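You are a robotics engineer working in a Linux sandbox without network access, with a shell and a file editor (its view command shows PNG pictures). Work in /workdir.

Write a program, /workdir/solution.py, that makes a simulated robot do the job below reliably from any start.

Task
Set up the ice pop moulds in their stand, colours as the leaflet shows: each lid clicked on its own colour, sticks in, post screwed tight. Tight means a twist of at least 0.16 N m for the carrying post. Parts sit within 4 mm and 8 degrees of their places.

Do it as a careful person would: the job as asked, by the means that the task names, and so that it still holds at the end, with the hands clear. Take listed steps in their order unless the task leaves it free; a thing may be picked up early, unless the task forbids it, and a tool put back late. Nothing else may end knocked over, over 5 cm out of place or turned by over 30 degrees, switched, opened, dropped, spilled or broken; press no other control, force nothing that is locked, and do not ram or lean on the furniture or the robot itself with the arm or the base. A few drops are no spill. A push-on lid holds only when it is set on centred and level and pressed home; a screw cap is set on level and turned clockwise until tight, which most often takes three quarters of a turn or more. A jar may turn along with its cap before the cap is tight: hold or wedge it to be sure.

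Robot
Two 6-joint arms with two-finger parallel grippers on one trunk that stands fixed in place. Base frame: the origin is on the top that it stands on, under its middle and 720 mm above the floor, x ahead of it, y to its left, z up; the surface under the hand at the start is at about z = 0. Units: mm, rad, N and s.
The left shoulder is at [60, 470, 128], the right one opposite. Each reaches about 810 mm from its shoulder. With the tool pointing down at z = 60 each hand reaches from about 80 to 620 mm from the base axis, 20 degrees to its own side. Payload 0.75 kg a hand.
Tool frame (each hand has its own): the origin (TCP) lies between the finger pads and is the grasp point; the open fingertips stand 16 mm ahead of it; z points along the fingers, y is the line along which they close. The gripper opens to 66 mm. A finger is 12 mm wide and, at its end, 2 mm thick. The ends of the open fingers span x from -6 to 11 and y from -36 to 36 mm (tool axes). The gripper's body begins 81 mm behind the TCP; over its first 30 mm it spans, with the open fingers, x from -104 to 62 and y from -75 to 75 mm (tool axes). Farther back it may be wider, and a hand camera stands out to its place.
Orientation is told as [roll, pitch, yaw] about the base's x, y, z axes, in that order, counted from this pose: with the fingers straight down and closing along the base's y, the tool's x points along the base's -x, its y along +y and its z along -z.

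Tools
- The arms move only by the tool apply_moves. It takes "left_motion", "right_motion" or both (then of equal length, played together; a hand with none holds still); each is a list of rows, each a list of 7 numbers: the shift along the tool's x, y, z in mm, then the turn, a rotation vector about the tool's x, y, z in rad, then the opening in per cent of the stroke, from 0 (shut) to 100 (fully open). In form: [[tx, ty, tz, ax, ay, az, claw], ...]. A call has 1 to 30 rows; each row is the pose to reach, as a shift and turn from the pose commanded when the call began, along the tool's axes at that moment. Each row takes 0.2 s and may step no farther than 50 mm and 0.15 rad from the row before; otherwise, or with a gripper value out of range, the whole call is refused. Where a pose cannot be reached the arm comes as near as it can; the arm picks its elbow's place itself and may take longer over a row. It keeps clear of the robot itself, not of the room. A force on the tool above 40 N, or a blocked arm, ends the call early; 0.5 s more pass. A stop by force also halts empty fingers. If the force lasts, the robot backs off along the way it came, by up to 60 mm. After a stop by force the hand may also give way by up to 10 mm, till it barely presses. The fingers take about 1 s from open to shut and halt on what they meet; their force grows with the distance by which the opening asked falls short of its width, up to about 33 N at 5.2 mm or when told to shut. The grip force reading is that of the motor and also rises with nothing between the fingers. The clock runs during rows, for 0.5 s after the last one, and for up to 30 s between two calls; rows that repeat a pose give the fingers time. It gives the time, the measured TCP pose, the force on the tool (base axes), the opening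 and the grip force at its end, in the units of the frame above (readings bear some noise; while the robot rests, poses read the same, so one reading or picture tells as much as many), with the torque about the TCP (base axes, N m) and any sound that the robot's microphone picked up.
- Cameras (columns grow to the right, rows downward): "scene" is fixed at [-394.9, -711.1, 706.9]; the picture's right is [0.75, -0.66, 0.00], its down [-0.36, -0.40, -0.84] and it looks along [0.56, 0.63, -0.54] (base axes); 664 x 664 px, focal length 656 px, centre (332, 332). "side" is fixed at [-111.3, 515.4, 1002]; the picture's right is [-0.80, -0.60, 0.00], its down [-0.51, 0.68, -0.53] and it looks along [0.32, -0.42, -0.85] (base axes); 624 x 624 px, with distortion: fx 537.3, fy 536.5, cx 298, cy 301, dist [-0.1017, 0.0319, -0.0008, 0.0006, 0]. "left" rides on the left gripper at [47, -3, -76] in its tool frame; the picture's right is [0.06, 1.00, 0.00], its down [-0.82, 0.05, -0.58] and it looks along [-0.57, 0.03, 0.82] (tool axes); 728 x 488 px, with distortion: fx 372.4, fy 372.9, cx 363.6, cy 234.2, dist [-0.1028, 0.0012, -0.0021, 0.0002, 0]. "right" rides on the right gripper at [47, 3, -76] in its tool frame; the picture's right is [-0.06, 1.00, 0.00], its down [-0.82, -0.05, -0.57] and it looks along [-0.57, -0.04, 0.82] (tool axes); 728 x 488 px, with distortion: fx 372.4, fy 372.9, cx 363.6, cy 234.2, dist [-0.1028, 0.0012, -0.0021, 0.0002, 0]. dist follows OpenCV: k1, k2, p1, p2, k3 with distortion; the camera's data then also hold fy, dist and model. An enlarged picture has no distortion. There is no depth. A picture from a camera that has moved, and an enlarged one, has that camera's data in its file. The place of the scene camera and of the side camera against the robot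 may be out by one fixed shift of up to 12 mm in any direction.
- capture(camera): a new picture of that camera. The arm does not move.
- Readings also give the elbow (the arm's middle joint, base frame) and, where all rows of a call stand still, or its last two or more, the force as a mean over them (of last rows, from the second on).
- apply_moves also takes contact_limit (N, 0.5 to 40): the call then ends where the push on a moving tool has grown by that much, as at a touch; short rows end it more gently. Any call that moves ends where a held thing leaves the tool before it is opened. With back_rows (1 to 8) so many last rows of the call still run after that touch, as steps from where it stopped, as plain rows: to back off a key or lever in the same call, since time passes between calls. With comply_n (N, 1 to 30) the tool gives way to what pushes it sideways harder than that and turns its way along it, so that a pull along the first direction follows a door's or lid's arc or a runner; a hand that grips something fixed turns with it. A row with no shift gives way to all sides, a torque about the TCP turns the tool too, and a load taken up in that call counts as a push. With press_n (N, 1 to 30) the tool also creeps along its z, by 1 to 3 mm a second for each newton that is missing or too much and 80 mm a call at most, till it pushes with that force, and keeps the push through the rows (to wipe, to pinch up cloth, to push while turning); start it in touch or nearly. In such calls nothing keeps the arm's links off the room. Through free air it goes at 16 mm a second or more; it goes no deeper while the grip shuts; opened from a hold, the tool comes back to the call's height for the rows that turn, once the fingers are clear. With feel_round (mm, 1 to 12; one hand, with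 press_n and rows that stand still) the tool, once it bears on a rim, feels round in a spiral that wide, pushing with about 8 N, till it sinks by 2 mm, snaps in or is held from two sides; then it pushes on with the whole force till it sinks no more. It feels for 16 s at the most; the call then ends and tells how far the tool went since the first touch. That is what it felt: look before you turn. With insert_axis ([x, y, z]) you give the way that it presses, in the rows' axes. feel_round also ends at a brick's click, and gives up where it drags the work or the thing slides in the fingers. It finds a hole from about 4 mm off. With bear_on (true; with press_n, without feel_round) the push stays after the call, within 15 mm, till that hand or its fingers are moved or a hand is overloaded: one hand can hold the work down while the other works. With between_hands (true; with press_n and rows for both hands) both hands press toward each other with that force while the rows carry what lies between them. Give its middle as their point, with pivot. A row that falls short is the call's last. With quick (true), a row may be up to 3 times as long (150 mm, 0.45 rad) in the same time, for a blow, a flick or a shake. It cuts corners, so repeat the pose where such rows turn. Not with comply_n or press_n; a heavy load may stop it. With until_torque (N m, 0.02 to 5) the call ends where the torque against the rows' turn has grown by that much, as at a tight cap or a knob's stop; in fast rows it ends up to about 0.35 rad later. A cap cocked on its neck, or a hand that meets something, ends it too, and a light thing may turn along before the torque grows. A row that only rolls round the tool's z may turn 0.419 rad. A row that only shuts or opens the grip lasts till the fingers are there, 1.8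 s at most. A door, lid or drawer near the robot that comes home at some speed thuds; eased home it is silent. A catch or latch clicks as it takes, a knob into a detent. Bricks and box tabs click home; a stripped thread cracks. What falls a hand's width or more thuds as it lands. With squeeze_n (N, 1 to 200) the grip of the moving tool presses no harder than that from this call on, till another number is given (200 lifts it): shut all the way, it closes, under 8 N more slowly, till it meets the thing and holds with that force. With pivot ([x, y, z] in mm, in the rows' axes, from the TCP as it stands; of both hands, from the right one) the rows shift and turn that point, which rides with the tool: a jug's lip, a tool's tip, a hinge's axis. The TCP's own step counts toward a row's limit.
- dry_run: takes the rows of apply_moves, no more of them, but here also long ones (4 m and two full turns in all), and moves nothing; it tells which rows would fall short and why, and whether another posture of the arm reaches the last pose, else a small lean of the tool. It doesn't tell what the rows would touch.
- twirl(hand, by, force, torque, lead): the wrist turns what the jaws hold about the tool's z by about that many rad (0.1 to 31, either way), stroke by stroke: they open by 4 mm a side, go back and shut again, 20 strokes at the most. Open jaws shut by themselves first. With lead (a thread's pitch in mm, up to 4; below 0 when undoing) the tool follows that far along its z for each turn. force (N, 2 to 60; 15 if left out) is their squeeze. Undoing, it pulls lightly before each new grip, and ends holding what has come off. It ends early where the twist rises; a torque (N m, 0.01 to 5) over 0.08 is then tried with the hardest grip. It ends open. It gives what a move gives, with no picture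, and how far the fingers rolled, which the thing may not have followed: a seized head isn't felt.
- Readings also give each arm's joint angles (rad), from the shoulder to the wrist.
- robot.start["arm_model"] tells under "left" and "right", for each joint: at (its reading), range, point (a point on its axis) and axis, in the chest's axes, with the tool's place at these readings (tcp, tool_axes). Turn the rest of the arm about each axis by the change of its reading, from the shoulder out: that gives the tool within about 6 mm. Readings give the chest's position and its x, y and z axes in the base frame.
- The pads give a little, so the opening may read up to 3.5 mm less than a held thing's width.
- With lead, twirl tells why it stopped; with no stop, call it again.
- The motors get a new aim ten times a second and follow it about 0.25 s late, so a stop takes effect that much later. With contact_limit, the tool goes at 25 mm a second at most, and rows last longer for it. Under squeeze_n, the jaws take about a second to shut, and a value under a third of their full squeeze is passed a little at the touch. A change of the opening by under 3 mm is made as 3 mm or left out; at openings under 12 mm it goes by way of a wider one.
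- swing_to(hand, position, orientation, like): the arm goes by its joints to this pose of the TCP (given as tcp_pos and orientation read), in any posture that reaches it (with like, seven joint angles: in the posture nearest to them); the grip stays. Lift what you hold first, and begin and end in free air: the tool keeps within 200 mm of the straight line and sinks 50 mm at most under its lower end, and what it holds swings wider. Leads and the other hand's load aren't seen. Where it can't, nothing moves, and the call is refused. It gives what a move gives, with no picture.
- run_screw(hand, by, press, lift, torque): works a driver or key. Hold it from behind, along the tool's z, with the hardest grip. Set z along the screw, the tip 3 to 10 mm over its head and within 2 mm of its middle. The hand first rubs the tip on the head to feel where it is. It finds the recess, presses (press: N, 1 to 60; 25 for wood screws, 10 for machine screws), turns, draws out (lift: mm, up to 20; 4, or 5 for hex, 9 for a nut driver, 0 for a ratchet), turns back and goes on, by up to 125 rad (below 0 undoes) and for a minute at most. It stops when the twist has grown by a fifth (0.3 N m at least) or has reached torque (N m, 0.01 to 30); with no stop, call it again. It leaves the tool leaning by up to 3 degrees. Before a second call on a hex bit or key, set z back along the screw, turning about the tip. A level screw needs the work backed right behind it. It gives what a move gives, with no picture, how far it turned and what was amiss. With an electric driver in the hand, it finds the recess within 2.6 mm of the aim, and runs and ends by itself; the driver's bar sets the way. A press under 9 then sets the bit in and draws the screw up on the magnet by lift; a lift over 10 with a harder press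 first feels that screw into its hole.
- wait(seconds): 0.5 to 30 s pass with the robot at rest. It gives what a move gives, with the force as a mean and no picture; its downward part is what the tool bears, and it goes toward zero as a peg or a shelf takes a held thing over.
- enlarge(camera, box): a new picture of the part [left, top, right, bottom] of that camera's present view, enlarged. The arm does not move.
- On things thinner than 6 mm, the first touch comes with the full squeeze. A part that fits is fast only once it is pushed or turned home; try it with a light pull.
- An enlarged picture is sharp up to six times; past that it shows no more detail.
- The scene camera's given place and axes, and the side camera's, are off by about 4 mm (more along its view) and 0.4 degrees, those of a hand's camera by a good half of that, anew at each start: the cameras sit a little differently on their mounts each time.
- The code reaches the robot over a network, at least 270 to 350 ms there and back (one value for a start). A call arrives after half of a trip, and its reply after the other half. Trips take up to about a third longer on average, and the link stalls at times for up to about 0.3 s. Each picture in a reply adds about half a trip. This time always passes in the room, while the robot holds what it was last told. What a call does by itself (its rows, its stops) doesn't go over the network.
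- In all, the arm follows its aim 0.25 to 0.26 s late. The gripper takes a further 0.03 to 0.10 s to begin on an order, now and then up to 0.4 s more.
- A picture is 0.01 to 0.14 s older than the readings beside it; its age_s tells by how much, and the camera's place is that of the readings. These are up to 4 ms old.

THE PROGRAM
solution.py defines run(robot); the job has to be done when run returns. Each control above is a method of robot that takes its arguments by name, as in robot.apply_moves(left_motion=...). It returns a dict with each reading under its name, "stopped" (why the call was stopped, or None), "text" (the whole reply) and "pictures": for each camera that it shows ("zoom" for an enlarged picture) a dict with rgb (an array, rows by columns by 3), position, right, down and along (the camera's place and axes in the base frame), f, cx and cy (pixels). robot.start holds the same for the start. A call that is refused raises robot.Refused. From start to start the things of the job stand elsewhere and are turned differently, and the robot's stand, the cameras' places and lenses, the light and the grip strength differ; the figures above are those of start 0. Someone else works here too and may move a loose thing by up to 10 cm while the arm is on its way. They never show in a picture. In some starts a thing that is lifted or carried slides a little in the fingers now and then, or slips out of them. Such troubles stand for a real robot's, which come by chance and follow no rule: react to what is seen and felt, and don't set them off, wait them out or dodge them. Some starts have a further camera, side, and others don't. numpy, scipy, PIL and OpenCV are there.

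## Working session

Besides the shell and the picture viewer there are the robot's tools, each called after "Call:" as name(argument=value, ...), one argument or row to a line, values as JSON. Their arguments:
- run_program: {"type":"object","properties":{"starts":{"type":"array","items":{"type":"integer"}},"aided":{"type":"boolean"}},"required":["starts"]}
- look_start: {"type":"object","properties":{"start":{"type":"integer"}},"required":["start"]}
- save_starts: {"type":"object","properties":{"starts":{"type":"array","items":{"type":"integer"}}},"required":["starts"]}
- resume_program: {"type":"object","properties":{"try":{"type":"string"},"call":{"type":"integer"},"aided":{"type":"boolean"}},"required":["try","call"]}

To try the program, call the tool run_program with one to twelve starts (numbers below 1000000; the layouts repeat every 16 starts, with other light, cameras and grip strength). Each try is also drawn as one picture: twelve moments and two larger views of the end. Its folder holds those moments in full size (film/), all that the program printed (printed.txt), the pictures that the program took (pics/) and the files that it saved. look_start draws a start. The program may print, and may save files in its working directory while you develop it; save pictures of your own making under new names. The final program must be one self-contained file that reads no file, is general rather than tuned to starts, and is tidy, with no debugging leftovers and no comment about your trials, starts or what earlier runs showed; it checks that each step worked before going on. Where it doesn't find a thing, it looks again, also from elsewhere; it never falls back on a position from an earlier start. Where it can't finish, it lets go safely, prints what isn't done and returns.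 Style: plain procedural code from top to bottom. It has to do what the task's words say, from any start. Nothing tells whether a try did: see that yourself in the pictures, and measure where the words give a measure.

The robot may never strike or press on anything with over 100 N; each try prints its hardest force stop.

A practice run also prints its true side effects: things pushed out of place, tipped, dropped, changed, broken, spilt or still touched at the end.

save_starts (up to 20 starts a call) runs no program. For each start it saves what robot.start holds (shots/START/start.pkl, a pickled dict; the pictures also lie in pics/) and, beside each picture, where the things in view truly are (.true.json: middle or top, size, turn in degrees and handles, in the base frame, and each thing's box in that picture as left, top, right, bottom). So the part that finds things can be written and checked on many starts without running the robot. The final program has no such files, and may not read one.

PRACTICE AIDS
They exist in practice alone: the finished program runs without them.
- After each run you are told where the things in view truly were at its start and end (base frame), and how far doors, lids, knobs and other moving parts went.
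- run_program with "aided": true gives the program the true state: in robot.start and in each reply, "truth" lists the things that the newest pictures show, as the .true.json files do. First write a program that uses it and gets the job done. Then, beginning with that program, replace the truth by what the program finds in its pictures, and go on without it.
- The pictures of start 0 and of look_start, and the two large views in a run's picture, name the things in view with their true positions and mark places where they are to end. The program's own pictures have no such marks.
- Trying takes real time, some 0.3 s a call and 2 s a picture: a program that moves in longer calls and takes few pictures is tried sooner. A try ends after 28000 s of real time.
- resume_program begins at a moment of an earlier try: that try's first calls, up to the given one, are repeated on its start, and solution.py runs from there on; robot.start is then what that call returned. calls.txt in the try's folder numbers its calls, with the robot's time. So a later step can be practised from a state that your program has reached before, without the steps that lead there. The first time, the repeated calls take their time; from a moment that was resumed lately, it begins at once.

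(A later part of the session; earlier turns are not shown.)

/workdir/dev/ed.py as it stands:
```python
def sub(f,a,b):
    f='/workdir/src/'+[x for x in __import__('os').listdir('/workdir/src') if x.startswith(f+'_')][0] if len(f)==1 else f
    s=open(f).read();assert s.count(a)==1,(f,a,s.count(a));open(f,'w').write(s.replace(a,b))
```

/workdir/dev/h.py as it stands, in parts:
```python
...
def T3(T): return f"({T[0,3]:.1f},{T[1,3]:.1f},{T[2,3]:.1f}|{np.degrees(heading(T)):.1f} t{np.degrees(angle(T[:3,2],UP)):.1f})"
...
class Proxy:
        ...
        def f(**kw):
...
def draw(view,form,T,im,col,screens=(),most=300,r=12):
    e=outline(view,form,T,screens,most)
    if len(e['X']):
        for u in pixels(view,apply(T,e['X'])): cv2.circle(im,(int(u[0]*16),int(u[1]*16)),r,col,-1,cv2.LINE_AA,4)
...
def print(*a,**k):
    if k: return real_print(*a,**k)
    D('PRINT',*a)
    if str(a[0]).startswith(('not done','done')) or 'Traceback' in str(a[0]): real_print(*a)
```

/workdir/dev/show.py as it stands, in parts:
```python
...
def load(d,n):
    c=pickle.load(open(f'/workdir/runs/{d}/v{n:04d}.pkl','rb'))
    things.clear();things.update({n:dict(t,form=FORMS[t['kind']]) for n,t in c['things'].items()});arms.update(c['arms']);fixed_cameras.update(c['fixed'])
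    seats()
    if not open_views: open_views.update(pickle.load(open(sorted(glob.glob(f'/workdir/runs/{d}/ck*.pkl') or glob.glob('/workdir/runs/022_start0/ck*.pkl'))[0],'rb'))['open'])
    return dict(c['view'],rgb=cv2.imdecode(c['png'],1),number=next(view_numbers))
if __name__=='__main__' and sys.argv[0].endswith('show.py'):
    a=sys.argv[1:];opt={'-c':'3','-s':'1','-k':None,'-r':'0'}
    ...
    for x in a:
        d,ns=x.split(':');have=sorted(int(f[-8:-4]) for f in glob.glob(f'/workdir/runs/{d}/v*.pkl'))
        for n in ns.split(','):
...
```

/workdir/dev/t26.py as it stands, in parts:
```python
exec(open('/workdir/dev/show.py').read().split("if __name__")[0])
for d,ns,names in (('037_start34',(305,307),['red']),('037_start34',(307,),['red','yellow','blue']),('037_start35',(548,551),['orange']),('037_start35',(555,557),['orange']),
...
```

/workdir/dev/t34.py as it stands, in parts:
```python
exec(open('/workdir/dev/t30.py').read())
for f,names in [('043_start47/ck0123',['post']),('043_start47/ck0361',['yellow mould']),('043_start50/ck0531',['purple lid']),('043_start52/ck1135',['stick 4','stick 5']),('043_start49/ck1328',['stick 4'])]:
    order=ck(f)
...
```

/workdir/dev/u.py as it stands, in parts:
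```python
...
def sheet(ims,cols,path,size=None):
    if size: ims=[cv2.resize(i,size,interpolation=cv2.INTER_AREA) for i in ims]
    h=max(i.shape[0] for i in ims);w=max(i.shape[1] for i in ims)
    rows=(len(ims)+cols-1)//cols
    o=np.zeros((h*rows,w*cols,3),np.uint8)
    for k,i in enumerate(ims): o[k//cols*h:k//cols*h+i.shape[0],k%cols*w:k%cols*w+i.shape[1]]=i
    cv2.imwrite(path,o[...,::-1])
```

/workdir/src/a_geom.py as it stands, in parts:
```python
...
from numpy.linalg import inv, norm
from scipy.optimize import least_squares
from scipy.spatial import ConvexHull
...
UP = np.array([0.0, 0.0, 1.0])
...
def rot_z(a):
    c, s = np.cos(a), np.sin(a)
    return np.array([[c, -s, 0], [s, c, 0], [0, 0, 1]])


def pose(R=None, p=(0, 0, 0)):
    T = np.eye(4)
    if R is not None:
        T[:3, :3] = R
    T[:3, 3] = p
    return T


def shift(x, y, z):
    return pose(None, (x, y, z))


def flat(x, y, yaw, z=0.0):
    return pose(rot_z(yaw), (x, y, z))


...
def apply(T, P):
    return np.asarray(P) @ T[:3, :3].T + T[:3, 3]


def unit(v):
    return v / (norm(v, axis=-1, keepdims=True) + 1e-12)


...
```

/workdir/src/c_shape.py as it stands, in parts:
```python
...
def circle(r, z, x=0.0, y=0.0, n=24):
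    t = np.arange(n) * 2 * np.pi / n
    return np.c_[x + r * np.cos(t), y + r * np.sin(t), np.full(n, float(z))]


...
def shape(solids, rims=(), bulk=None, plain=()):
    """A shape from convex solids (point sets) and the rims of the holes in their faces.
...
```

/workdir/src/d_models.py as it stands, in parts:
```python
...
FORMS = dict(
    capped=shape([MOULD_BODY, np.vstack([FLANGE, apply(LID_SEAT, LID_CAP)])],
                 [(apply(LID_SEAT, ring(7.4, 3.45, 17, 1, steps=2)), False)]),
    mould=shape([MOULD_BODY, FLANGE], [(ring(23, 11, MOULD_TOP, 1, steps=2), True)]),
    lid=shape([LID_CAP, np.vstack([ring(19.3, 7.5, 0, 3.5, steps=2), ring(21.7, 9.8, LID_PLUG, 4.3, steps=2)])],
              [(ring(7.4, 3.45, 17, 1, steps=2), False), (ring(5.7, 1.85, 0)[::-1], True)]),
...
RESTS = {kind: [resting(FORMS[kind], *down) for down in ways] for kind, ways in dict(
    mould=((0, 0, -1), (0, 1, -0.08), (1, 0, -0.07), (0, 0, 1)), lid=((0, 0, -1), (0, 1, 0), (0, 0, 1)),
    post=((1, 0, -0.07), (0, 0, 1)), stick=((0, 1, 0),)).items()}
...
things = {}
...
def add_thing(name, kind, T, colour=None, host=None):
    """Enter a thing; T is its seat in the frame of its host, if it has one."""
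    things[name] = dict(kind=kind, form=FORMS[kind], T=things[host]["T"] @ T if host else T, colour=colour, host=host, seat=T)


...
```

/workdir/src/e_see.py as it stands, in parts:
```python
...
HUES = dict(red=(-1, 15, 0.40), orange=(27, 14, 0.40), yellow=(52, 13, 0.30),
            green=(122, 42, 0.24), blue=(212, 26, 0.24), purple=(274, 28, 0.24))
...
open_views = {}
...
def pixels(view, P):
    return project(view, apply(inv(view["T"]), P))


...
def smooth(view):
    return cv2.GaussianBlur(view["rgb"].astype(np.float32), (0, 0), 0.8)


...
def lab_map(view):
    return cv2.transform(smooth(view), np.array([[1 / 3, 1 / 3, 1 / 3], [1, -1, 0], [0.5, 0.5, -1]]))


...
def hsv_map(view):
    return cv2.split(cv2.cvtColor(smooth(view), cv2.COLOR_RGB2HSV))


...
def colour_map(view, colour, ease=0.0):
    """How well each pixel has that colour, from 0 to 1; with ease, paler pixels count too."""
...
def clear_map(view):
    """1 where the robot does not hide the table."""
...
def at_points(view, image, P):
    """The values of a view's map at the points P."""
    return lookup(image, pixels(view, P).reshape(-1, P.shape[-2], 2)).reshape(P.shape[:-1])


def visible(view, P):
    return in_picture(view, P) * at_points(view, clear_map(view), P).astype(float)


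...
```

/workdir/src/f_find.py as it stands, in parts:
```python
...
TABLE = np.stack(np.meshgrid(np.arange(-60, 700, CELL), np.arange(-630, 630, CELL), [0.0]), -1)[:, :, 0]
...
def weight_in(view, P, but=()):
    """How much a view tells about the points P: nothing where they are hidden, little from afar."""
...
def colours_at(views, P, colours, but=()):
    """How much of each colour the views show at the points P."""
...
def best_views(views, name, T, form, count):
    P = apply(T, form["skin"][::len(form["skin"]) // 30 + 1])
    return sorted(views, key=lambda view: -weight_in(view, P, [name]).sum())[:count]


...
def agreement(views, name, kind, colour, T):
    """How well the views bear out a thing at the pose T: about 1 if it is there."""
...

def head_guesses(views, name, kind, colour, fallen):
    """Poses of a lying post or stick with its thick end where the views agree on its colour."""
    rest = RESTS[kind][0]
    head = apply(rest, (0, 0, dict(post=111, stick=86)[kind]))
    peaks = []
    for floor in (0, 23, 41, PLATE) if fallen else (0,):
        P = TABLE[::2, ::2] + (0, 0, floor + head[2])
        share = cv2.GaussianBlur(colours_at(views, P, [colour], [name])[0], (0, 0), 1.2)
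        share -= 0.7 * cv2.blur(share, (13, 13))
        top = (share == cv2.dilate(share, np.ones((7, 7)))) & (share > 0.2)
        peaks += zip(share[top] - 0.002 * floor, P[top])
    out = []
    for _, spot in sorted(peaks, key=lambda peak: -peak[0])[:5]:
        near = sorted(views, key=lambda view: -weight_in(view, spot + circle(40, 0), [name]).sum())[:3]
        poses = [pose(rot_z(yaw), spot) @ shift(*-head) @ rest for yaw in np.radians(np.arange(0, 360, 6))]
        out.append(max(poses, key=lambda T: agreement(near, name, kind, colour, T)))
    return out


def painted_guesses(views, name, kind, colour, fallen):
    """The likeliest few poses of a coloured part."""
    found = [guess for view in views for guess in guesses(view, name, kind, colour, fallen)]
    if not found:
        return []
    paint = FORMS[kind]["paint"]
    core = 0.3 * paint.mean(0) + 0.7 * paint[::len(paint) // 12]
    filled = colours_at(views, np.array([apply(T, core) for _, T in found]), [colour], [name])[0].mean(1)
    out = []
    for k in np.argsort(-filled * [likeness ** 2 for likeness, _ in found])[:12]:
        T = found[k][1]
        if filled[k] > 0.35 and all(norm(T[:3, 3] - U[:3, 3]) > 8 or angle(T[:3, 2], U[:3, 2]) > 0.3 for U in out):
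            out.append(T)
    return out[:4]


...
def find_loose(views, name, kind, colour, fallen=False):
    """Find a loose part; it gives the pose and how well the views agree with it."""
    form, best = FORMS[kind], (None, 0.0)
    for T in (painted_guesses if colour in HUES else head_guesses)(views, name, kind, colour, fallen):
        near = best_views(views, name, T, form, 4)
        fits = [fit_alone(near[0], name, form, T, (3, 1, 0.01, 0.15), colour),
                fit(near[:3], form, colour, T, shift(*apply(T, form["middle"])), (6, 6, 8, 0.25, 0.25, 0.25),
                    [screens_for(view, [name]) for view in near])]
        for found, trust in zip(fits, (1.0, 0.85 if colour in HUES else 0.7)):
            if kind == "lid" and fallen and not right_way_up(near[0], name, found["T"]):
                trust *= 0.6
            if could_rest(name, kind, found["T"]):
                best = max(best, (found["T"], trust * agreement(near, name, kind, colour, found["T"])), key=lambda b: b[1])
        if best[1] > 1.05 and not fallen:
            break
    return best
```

View /workdir/v/a.png

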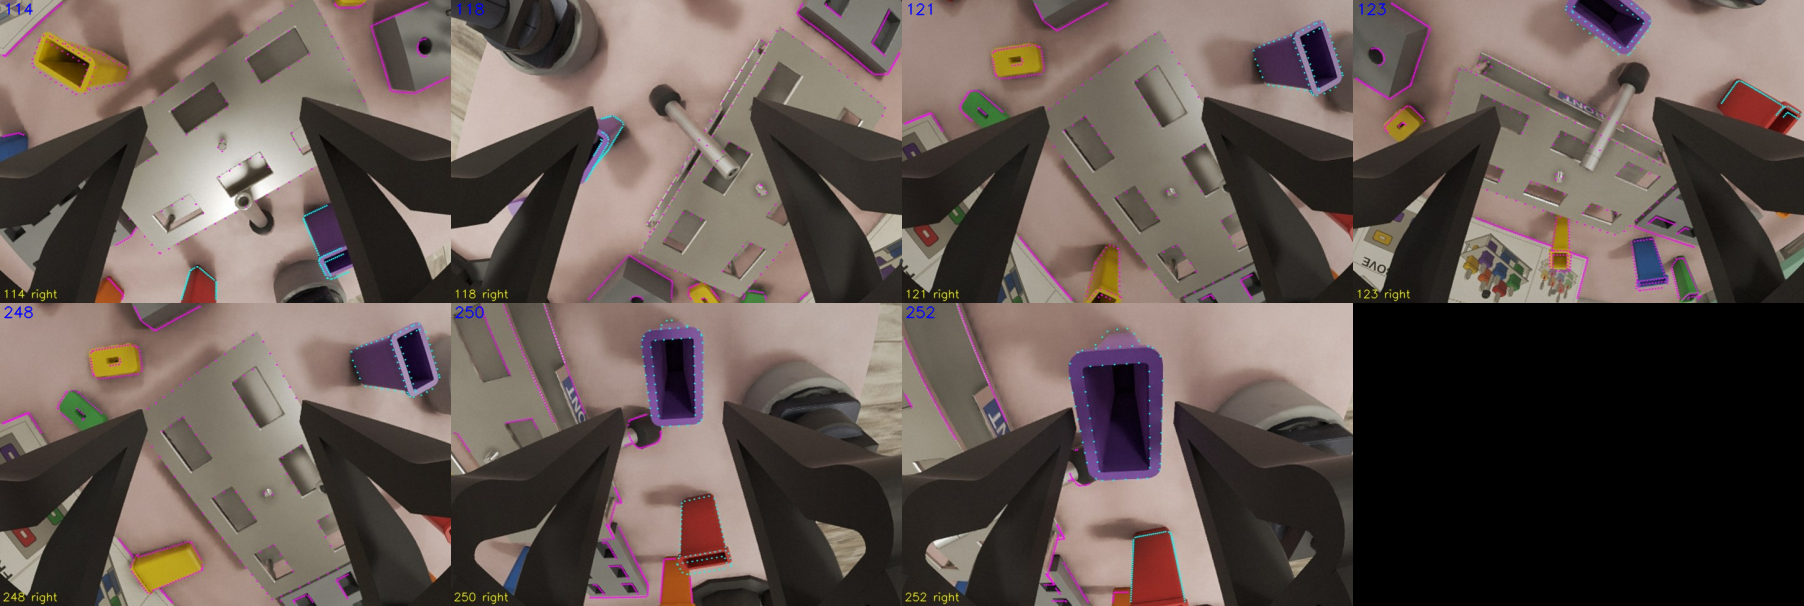

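```bash
cd /workdir && cat > /tmp/e4.py <<'EOF'
exec(open('/workdir/dev/ed.py').read())
s=open('/workdir/src/f_find.py').read()
a=s.index('def head_guesses');b=s.index('def painted_guesses')
s=s[:a]+'''def head_spots(views, name, colour, height, fallen):
    """The few points at which the views agree best on a small patch of a colour: on the table, or on and about the furniture."""
    P = TABLE[::2, ::2] + (np.arange(13 if fallen else 1) * 9 + height)[:, None, None, None] * UP
    wanted = np.zeros(P.shape[:3], bool)
    wanted[:3] = True
    for thing in things.values():
        if thing["kind"] in ("stand", "block", "tray"):
            Q, (low, high) = apply(inv(thing["T"]), P), thing["form"]["box"]
            wanted |= ((Q > low - 60) & (Q < high + 55)).all(-1)
    share = np.zeros(P.shape[:3])
    for k, where in enumerate(wanted):
        if where.any():
            share[k][where] = colours_at(views, P[k][where], [colour], [name])[0]
    share = gaussian_filter(share, (0, 1.2, 1.2))
    share -= 0.7 * uniform_filter(share, (1, 13, 13)) + 0.001 * P[..., 2]
    top = (share == maximum_filter(share, (3, 7, 7))) & (share > 0.15)
    return P[top][np.argsort(-share[top])[:6]]


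def head_guesses(views, name, kind, colour, fallen):
    """Poses of a post or stick with its thick end where the views agree on its colour, and its shaft along a pale streak."""
    rest, length = RESTS[kind][0], dict(post=111, stick=86)[kind]
    head = apply(rest, (0, 0, length))
    yaws, slopes = np.meshgrid(np.radians(np.arange(0, 360, 5)), np.radians(np.arange(-70, 71, 5)))
    ways = np.stack([np.cos(yaws) * np.cos(slopes), np.sin(yaws) * np.cos(slopes), np.sin(slopes)], -1)
    out = []
    for spot in head_spots(views, name, colour, head[2], fallen):
        near = sorted(views, key=lambda view: -weight_in(view, spot + circle(40, 0), [name]).sum())[:3]
        poses = [pose(rot_z(yaw), spot) @ shift(*-head) @ rest for yaw in np.radians(np.arange(0, 360, 6))]
        if fallen:
            P = spot + ways.reshape(-1, 1, 3) * np.linspace(25, length - 5, 8)[:, None]
            share = (colours_at(near, P, ["pale"], [name])[0] * (P[..., 2] > -4)).mean(1).reshape(yaws.shape)
            share -= 0.7 * uniform_filter(share, 7, mode=("nearest", "wrap"))
            top = share == maximum_filter(share, 5, mode=("nearest", "wrap"))
            for way in ways[top][np.argsort(-share[top])[:3]]:
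                across = unit(np.cross(UP, way))
                T = pose(np.c_[across, np.cross(across, way), -way], spot) @ flat(0, 0, np.pi / 2 * (kind == "post"))
                poses += [T @ shift(0, 0, slide - length) for slide in (-8, -4, 0, 4, 8)]
        out.append(max(poses, key=lambda T: agreement(near, name, kind, colour, T)))
    return out


'''+s[b:]
open('/workdir/src/f_find.py','w').write(s)
sub('a','from scipy.optimize','from scipy.ndimage import gaussian_filter, maximum_filter, uniform_filter\nfrom scipy.optimize')
EOF
python /tmp/e4.py; cat > dev/t35.py <<'EOF'
exec(open('/workdir/dev/show.py').read().split("if __name__")[0])
CASES=[('043_start47',112,123,'post'),('043_start47',84,93,'post'),('043_start47',739,750,'stick 3'),('043_start49',644,656,'stick 2'),('043_start49',786,797,'stick 3'),('043_start49',1143,1154,'stick 5'),
('043_start52',631,646,'stick 1'),('043_start52',692,704,'stick 2'),('043_start47',876,880,'stick 4'),('043_start47',891,898,'stick 5'),('043_start47',947,952,'stick 6'),('043_start49',627,633,'stick 1'),('043_start50',89,96,'post'),('043_start52',86,91,'post'),('043_start52',926,931,'stick 4'),('043_start52',971,977,'stick 5'),('043_start47',570,582,'stick 1'),('043_start50',579,589,'stick 1')]
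def views_of(d,a,b):
    have=sorted(int(f[-8:-4]) for f in glob.glob(f'/workdir/runs/{d}/v*.pkl'));open_views.clear()
    return [load(d,n) for n in have if a<=n<=b]
if sys.argv[0].endswith('t35.py'):
  ims=[]
  for k in map(int,sys.argv[2:]) if sys.argv[2:] else range(len(CASES)):
    d,a,b,name=CASES[k];V=views_of(d,a,b);kind=name.split()[0];things.pop(name,None);col='dark' if kind=='post' else 'pale'
    out=[]
    for n in range(2,len(V)+1):
        t=time.time();T,sure=find_loose(V[:n],name,kind,col,True)
        out.append(f"{n}: {sure:.2f} {T is not None and T3(T)} {time.time()-t:.0f}s")
    print(k,d[-2:],name,' | '.join(out),flush=True)
    if T is not None:
        for v in best_views(V,name,T,FORMS[kind],2):
            im=draw(v,FORMS[kind],T,most=120,r=16);c=pixels(v,apply(T,FORMS[kind]['middle'])).astype(int).clip((110,110),(618,378))
            im=im[c[1]-110:c[1]+110,c[0]-110:c[0]+110].copy();cv2.putText(im,f'{k} {sure:.2f}',(3,14),0,0.5,(0,0,255),1,cv2.LINE_AA);ims.append(im)
  pickle.dump(ims,open(f'/tmp/ims{sys.argv[1]}.pkl','wb'))
EOF
cat > dev/t35.sh <<'EOF'
cd /workdir; export OMP_NUM_THREADS=1 OPENBLAS_NUM_THREADS=1
python dev/t35.py a ${1:-0 1 2 3 4 5 6 7} > /tmp/oa 2>&1 & python dev/t35.py b ${2:-8 9 10 11 12 13 14 15 16 17} > /tmp/ob 2>&1; wait; cat /tmp/oa /tmp/ob
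python -c "
import pickle,sys;sys.path.insert(0,'/workdir/dev');from u import sheet
sheet(pickle.load(open('/tmp/imsa.pkl','rb'))+pickle.load(open('/tmp/imsb.pkl','rb')),8,'/workdir/v/a.png')"
EOF
time bash dev/t35.sh
```

```text
0 47 post 2: 0.36 (419.9,203.0,7.6|-122.4 t73.5) 9s | 3: 0.34 (323.1,86.9,79.0|92.6 t94.9) 11s | 4: 0.56 (223.9,-20.8,88.3|8.7 t133.7) 13s
1 47 post 2: 0.99 (49.0,70.9,15.2|-4.8 t89.8) 7s
2 47 stick 3 2: 0.35 (523.4,-160.6,30.5|154.0 t95.0) 7s | 3: 0.59 (541.9,31.0,21.7|146.2 t90.1) 10s | 4: 0.65 (498.7,-157.8,5.5|173.8 t79.9) 11s
3 49 stick 2 2: 0.83 (370.4,-246.6,4.5|-4.9 t85.1) 8s | 3: 0.92 (372.6,-246.3,3.8|-8.4 t85.1) 11s | 4: 0.83 (372.6,-246.3,3.8|-8.4 t85.1) 11s
4 49 stick 3 2: 0.77 (373.3,-233.7,4.8|-8.6 t85.0) 7s | 3: 0.77 (373.3,-233.7,4.8|-8.6 t85.0) 10s | 4: 0.77 (373.3,-233.7,4.8|-8.6 t85.0) 11s
5 49 stick 5 2: 0.74 (373.6,-234.2,4.0|-8.6 t85.0) 8s | 3: 0.77 (280.4,166.8,117.8|-132.2 t99.7) 9s | 4: 0.74 (373.6,-234.2,4.0|-8.6 t85.0) 10s
6 52 stick 1 2: 0.79 (244.0,-21.8,4.3|73.9 t89.8) 8s | 3: 0.46 (254.9,-42.0,128.1|-143.1 t135.0) 11s | 4: 0.38 (335.9,-23.0,66.9|4.0 t90.0) 10s
7 52 stick 2 2: 0.79 (243.9,-20.7,4.2|74.1 t89.9) 8s | 3: 0.70 (406.0,131.5,73.2|-85.7 t125.7) 12s
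8 47 stick 4 2: 1.14 (415.1,-199.7,-2.2|-6.2 t85.0) 8s
9 47 stick 5 2: 0.69 (142.8,-550.1,6.0|-66.5 t91.4) 8s | 3: 0.95 (143.7,-549.3,-3.7|-64.5 t85.0) 11s
10 47 stick 6 2: 0.96 (145.9,-548.3,4.7|-65.1 t85.0) 8s
11 49 stick 1 2: 1.08 (356.5,-246.1,-4.4|-15.2 t85.3) 7s
12 50 post 2: 1.07 (324.0,-74.5,7.8|-44.1 t86.0) 8s
13 52 post 2: 1.11 (473.7,-49.3,8.3|-42.1 t86.2) 9s
14 52 stick 4 2: 0.81 (210.5,-16.5,75.0|84.4 t134.3) 7s
15 52 stick 5 2: 1.05 (29.3,44.4,-2.8|-88.5 t85.0) 8s
16 47 stick 1 2: 0.48 (486.6,-41.1,21.7|-176.1 t90.0) 8s | 3: 0.48 (486.6,-41.1,21.7|-176.1 t90.0) 9s | 4: 0.52 (527.3,40.7,44.4|155.2 t105.0) 10s
17 50 stick 1 2: 0.53 (396.1,-151.7,4.2|-8.7 t89.9) 7s | 3: 0.49 (405.2,19.8,4.1|-178.3 t90.0) 9s | 4: 0.49 (405.2,19.8,4.1|-178.3 t90.0) 10s
real	3m24.276s
user	5m10.721s
sys	0m2.159s
```

View /workdir/v/a.png

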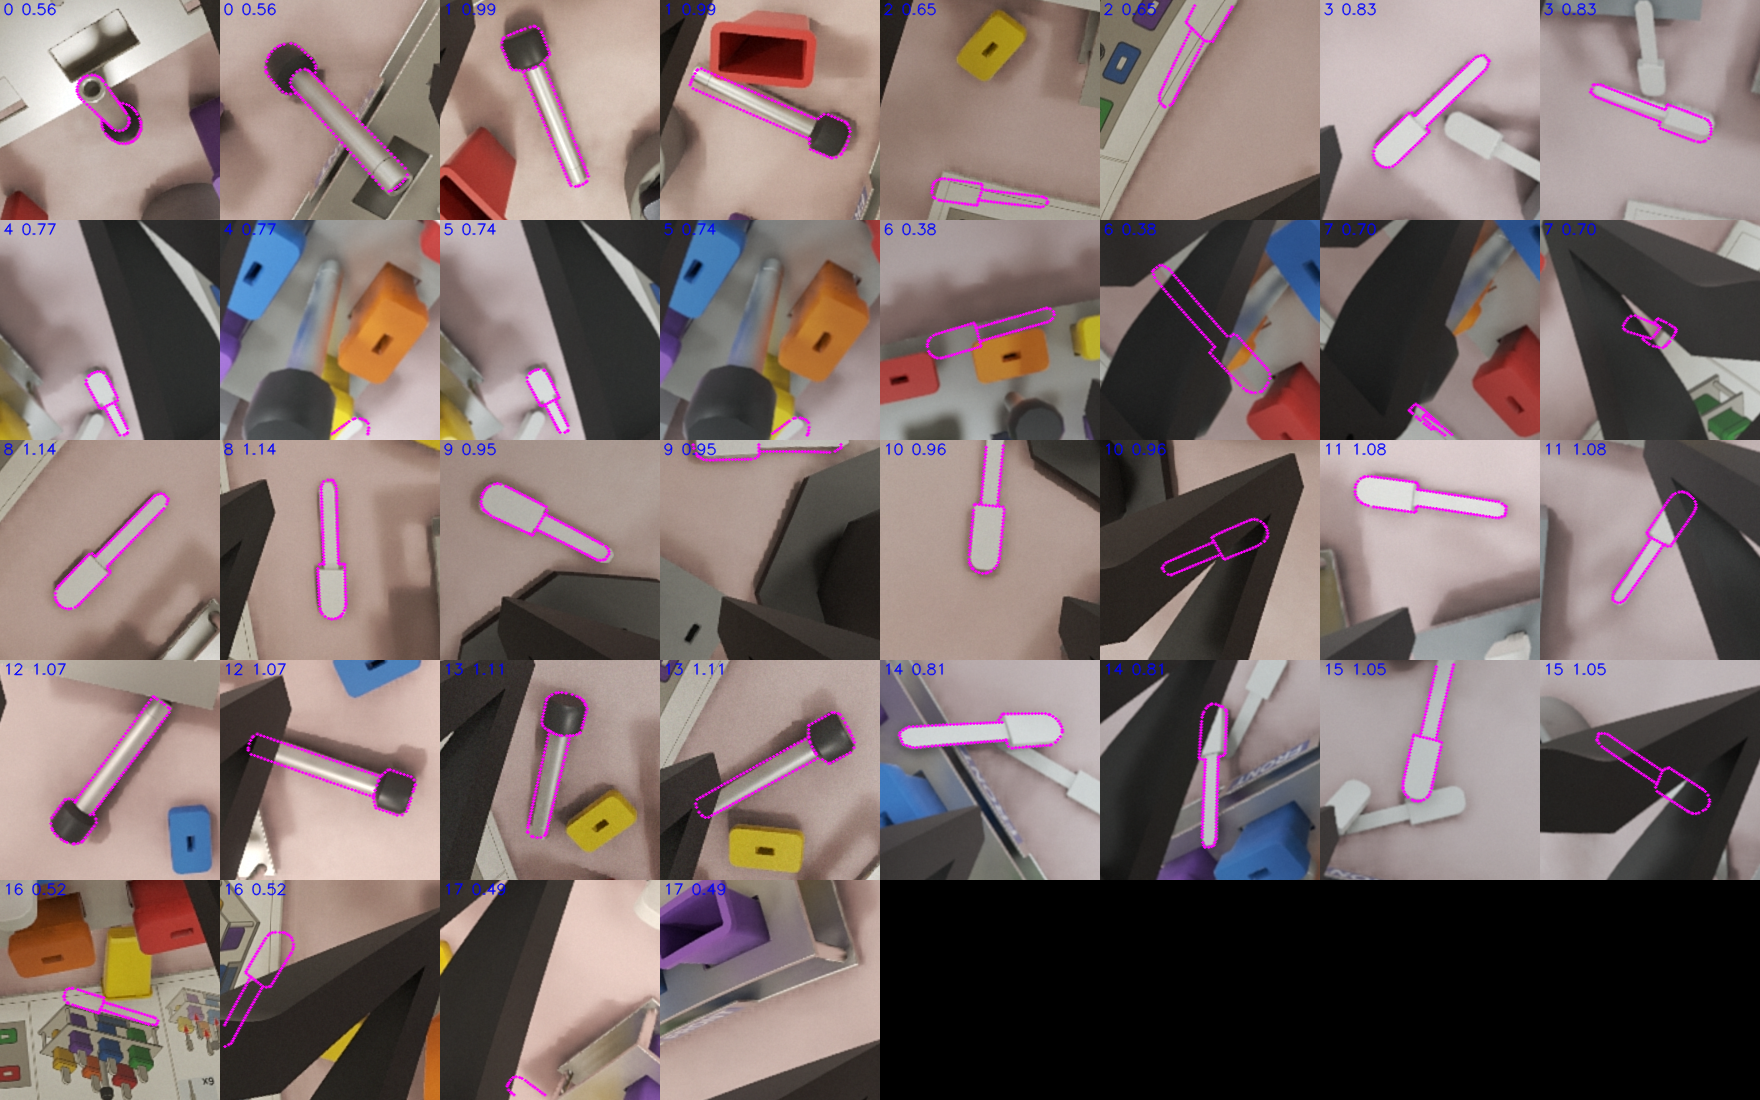

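```bash
cd /workdir && for d in runs/0[23]* runs/04[012]*; do [ -f $d/dev.txt ] || continue; grep -q DROP $d/dev.txt && continue; n=$(grep -c ' plan ' $d/dev.txt); if grep -q 'slipped out' $d/dev.txt; then echo "== $d legs $n"; awk '/ plan /{k++; p=$0} /\] (pick|line_up|let_go)$/{st=$3} /held thing left/{h=$0} /FAILED.*slipped out/{print "leg",k,st,substr(p,1,110); print "    ",substr(h,1,60)} /recall .* \(/{print "    ",$0}' $d/dev.txt; fi; done; echo; for d in runs/0[23]* runs/04[012]*; do [ -f $d/dev.txt ] && ! grep -q DROP $d/dev.txt && echo -n "$(basename $d):$(grep -c ' plan ' $d/dev.txt) "; done
```

```text
== runs/033_start17 legs 66
     [734 1758]   recall stick 1 (216.6,133.4,3.2|106.0 t90.2)
leg 19 line_up [877 2255] plan stick 5 (213.8,-539.3,184.4|-179.6 t33.0) 6.9 right y-33 red lid (316.4,107.8,40.9|-90.8 t1.8)
     
     [939 2415]   recall stick 5 (201.5,-351.2,4.3|-160.9 t89.9)
     [1324 3696]   recall stick 2 (93.8,-311.8,3.8|-91.4 t90.2)
== runs/037_start34 legs 30
leg 8 line_up [287 738] plan red lid (534.5,-327.7,0.3|53.9 t0.1) 2.0 right y0 None (110.0,0.0,0.0|0.0 t0.0)
     [301 774]   !! apply_moves stopped in row 10 (right hand): t
     [307 787]   recall red lid (518.2,-278.0,21.1|48.2 t179.4)
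     [534 1471]   recall red lid (262.8,-347.7,15.4|-149.9 t90.8)
== runs/037_start35 legs 22
leg 2 line_up [161 435] plan yellow mould (481.4,317.1,0.1|169.4 t0.6) 1.5 left y0 None (110.0,-60.0,0.0|0.0 t0.0)
     [175 474]   !! apply_moves stopped in row 6 (left hand): the
     [186 506]   recall yellow mould (126.4,-24.8,7.9|0.0 t85.5)
leg 17 pick [534 1300] plan orange lid (197.8,-472.2,1.7|62.9 t0.2) 3.8 right x16 orange mould (317.8,-32.6,89.8|89.7 t0.4
     [543 1323]   !! apply_moves stopped in row 7 (right hand): t
     [551 1342]   recall orange lid (204.3,-469.5,20.0|74.9 t179.9)
     [557 1360]   recall orange lid (203.8,-470.0,19.8|75.1 t179.9)
     [561 1371]   recall orange lid (203.7,-469.8,20.3|75.4 t179.8)
     [565 1382]   recall orange lid (203.8,-469.9,20.1|74.9 t179.8)
== runs/040_start48 legs 27
leg 1 line_up [73 219] plan post (270.3,-490.8,7.6|117.4 t86.2) 3.3 right y51 stand (275.8,68.9,68.0|104.6 t0.0)
     [86 284]   !! apply_moves stopped in row 4 (right hand): the
     [93 300]   recall post (252.8,-489.6,8.3|106.5 t86.2)
     [122 378]   recall blue mould (168.4,277.5,-0.8|80.5 t0.1)
     [130 407]   recall blue lid (379.1,-268.4,-0.4|-1.4 t0.2)
leg 11 line_up [368 969] plan green lid (473.5,-253.5,0.1|120.3 t0.1) 2.0 right y0 None (110.0,-90.0,0.0|0.0 t0.0)
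     [382 1010]   !! apply_moves stopped in row 4 (right hand): t
     [389 1026]   recall green lid (111.9,-90.0,0.4|-0.5 t0.2)

020_start0:0 021_start0:0 022_start0:20 023_start0:25 024_start0:27 025_start17:38 025_start18:97 025_start19:72 025_start20:38 028_start17:0 029_start17:0 030_start17:0 032_start17:0 033_start17:66 034_start17:0 035_start17:8 036_start21:0 036_start22:0 036_start34:0 036_start35:0 037_start21:29 037_start22:33 037_start34:30 037_start35:22 038_start34:10 039_start34:4 040_start23:28 040_start24:23 040_start25:28 040_start48:27 041_start26:26 041_start27:28 041_start28:25 041_start29:27 042_start30:30 042_start31:11 042_start51:24 042_start54:27 
```

```bash
cd /workdir && cat > dev/t36.py <<'EOF'
exec(open('/workdir/dev/t35.py').read())
ims=[]
for k,i in ((2,0),(2,1),(3,0),(4,0),(5,1),(6,2)):
    d,a,b,name=CASES[k];V=views_of(d,a,b);v=V[i]
    m=colour_map(v,'pale');lab=lab_map(v);L=lab[...,0]
    h,s,val=hsv_map(v)
    white=np.minimum(smooth(v).min(2),255)
    th=cv2.morphologyEx(white,cv2.MORPH_TOPHAT,cv2.getStructuringElement(cv2.MORPH_ELLIPSE,(45,45)))
    g=lambda x:np.dstack([np.clip(x*255,0,255).astype(np.uint8)]*3)
    ims+=[cv2.resize(x,None,fx=.42,fy=.42,interpolation=cv2.INTER_AREA) for x in(v['rgb'],g(m),g(th/50*clear_map(v)))]
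sheet(ims,6,'/workdir/v/a.png')
EOF
python dev/t36.py
```

```text
(no output)
```

View /workdir/v/a.png

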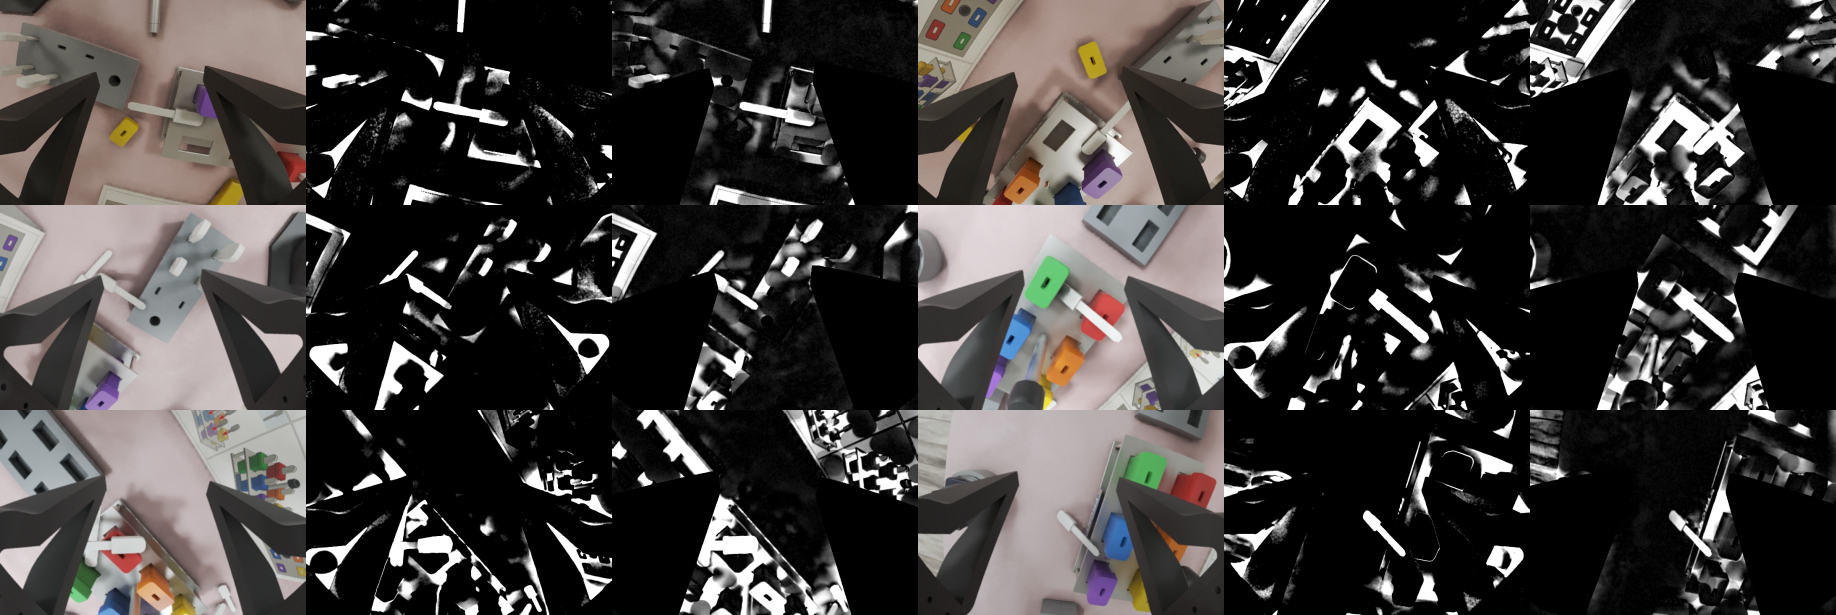

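```bash
cd /workdir && cat > /tmp/e5.py <<'EOF'
exec(open('/workdir/dev/ed.py').read())
s=open('/workdir/src/f_find.py').read()
a=s.index('def head_guesses');b=s.index('def painted_guesses')
s=s[:a]+'''def streak(views, name, spot, length):
    """The direction from a spot along which the views show a pale streak of that length best, and how well."""
    yaw, slope = np.radians(np.mgrid[0:360:5, -70:71:5]).reshape(2, -1)
    ways = np.c_[np.cos(yaw) * np.cos(slope), np.sin(yaw) * np.cos(slope), np.sin(slope)]
    ways = ways[spot[2] + length * ways[:, 2] > -8]
    P = spot + ways[:, None] * np.linspace(22, length - 6, 7)[:, None]
    total, weight = 0, 4.0
    for view in views:
        sight_line = unit(spot - view["T"][:3, 3])
        side = np.cross(ways, sight_line)[:, None]
        pale, left, right = (at_points(view, colour_map(view, "pale"), P + k * unit(side)) for k in (0, 14, -14))
        seen = visible(view, P) * norm(side, axis=2)
        total, weight = total + (seen * (pale - (left + right) / 2)).sum(1), weight + seen.sum(1)
    return ways[(total / weight).argmax()], (total / weight).max()


def head_guesses(views, name, kind, colour, fallen):
    """Poses of a post or stick with its thick end where the views agree on its colour; a fallen one may lean."""
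    rest, length = RESTS[kind][0], dict(post=111, stick=86)[kind]
    head, found = apply(rest, (0, 0, length)), []
    for spot, share in head_spots(views, name, colour, head[2], fallen):
        near = sorted(views, key=lambda view: -weight_in(view, spot + circle(40, 0), [name]).sum())[:4]
        way, plain = streak(near, name, spot, length) if fallen else (None, 0)
        found.append((share + 2 * plain, spot, way, near))
    out = []
    for _, spot, way, near in sorted(found, key=lambda f: -f[0])[:6]:
        poses = [pose(rot_z(yaw), spot) @ shift(*-head) @ rest for yaw in np.radians(np.arange(0, 360, 6))]
        if fallen:
            across = unit(np.cross(UP, way))
            T = pose(np.c_[across, np.cross(across, way), -way], spot) @ flat(0, 0, np.pi / 2 * (kind == "post"))
            poses = poses * int(spot[2] < head[2] + 10) + [T @ shift(0, 0, slide - length) for slide in range(-20, 21, 4)]
        out.append(max(poses, key=lambda T: agreement(near[:3], name, kind, colour, T)))
    return out


'''+s[b:]
s=s.replace('''    return P[top][np.argsort(-share[top])[:6]]''','''    return sorted(zip(P[top], share[top]), key=lambda peak: -peak[1])[:30]''').replace('"""The few points at which','"""The points at which')
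open('/workdir/src/f_find.py','w').write(s)
sub('f','''        for found, trust in zip(fits, (1.0, 0.85 if colour in HUES else 0.7)):
''','''        for found, trust in zip(fits, (1.0, 0.85 if colour in HUES or fallen else 0.7)):
            if fallen and colour not in HUES:
                axis = apply(found["T"], np.arange(5, 110, 10)[:, None] * UP)
                trust *= min(1, sum((weight_in(view, axis, [name]) > 0).mean() for view in near) / 1.3) ** 0.5
''')
EOF
python /tmp/e5.py; python - <<'EOF'
s=open('/workdir/dev/t35.py').read()
s=s.replace("    out=[]\n","""    out=[]
    if k in(3,4,5): add_thing('stick 1','stick',flat(372.6,-246.3,np.radians(-8.4),3.9)@RESTS['stick'][0]@shift(0,0,0)@inv(shift(*(RESTS['stick'][0][:3,:3].T@RESTS['stick'][0][:3,3]))))
""")
open('/workdir/dev/t35.py','w').write(s)
EOF
time bash dev/t35.sh "0 2 3 4 5" "6 7 1 8 9 11 14 15 16 17"
```

```text
0 47 post 2: 0.47 (253.6,-31.2,26.4|-13.6 t94.9) 5s | 3: 0.45 (250.1,-32.1,7.7|-123.6 t86.0) 7s | 4: 0.68 (223.8,-20.7,88.4|-22.2 t133.7) 9s
2 47 stick 3 2: 0.80 (266.9,-227.2,65.1|0.0 t90.1) 5s | 3: 0.72 (266.9,-161.5,64.4|-179.7 t89.1) 6s | 4: 0.56 (528.1,42.0,46.0|156.5 t105.0) 7s
3 49 stick 2 2: 0.93 (272.3,-214.7,47.5|-78.9 t116.2) 5s | 3: 0.95 (272.0,-214.9,48.4|-76.2 t116.5) 7s | 4: 0.93 (271.7,-215.0,49.3|-82.4 t116.5) 9s
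4 49 stick 3 2: 0.86 (334.6,102.6,130.6|91.4 t134.8) 5s | 3: 0.80 (334.7,102.7,130.7|91.9 t130.1) 6s | 4: 0.76 (333.2,103.2,132.8|91.4 t134.8) 8s
5 49 stick 5 2: 0.93 (281.8,168.4,110.1|-133.3 t95.7) 5s | 3: 0.72 (281.8,168.4,110.1|-133.3 t95.8) 6s | 4: 0.77 (280.9,166.4,116.6|-133.3 t99.9) 7s
6 52 stick 1 2: 0.79 (213.0,-16.5,78.4|71.2 t137.1) 6s | 3: 0.54 (169.7,-1.1,23.6|-96.6 t42.2) 6s | 4: 0.53 (169.7,-1.1,23.8|-97.7 t41.8) 8s
7 52 stick 2 2: 0.79 (212.8,-16.2,77.2|71.1 t136.8) 5s | 3: 0.52 (169.5,-0.7,26.2|-114.0 t44.6) 6s
1 47 post 2: 0.99 (49.0,70.9,15.2|-4.8 t89.8) 6s
8 47 stick 4 2: 0.99 (415.4,-198.8,5.3|-6.0 t90.9) 5s
9 47 stick 5 2: 0.77 (152.4,-201.3,-4.3|102.1 t84.9) 5s | 3: 0.92 (144.4,-549.2,5.9|-63.8 t88.8) 7s
11 49 stick 1 2: 1.08 (355.3,-246.3,3.2|-15.9 t90.2) 5s
14 52 stick 4 2: 0.99 (210.4,-16.5,75.1|84.4 t134.4) 6s
15 52 stick 5 2: 0.79 (28.9,45.6,10.5|-89.4 t94.9) 6s
16 47 stick 1 2: 0.40 (475.8,-112.2,27.2|-19.2 t95.0) 5s | 3: 0.47 (337.9,-49.1,67.1|8.4 t50.1) 7s | 4: 0.61 (498.1,4.2,33.4|-175.4 t105.0) 7s
17 50 stick 1 2: 0.46 (293.3,-52.7,42.5|96.9 t70.0) 4s | 3: 0.46 (293.3,-52.7,42.5|96.9 t70.0) 6s | 4: 0.44 (293.3,-52.7,42.5|96.9 t70.0) 6s
real	1m47.141s
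user	3m14.219s
sys	0m1.872s
```

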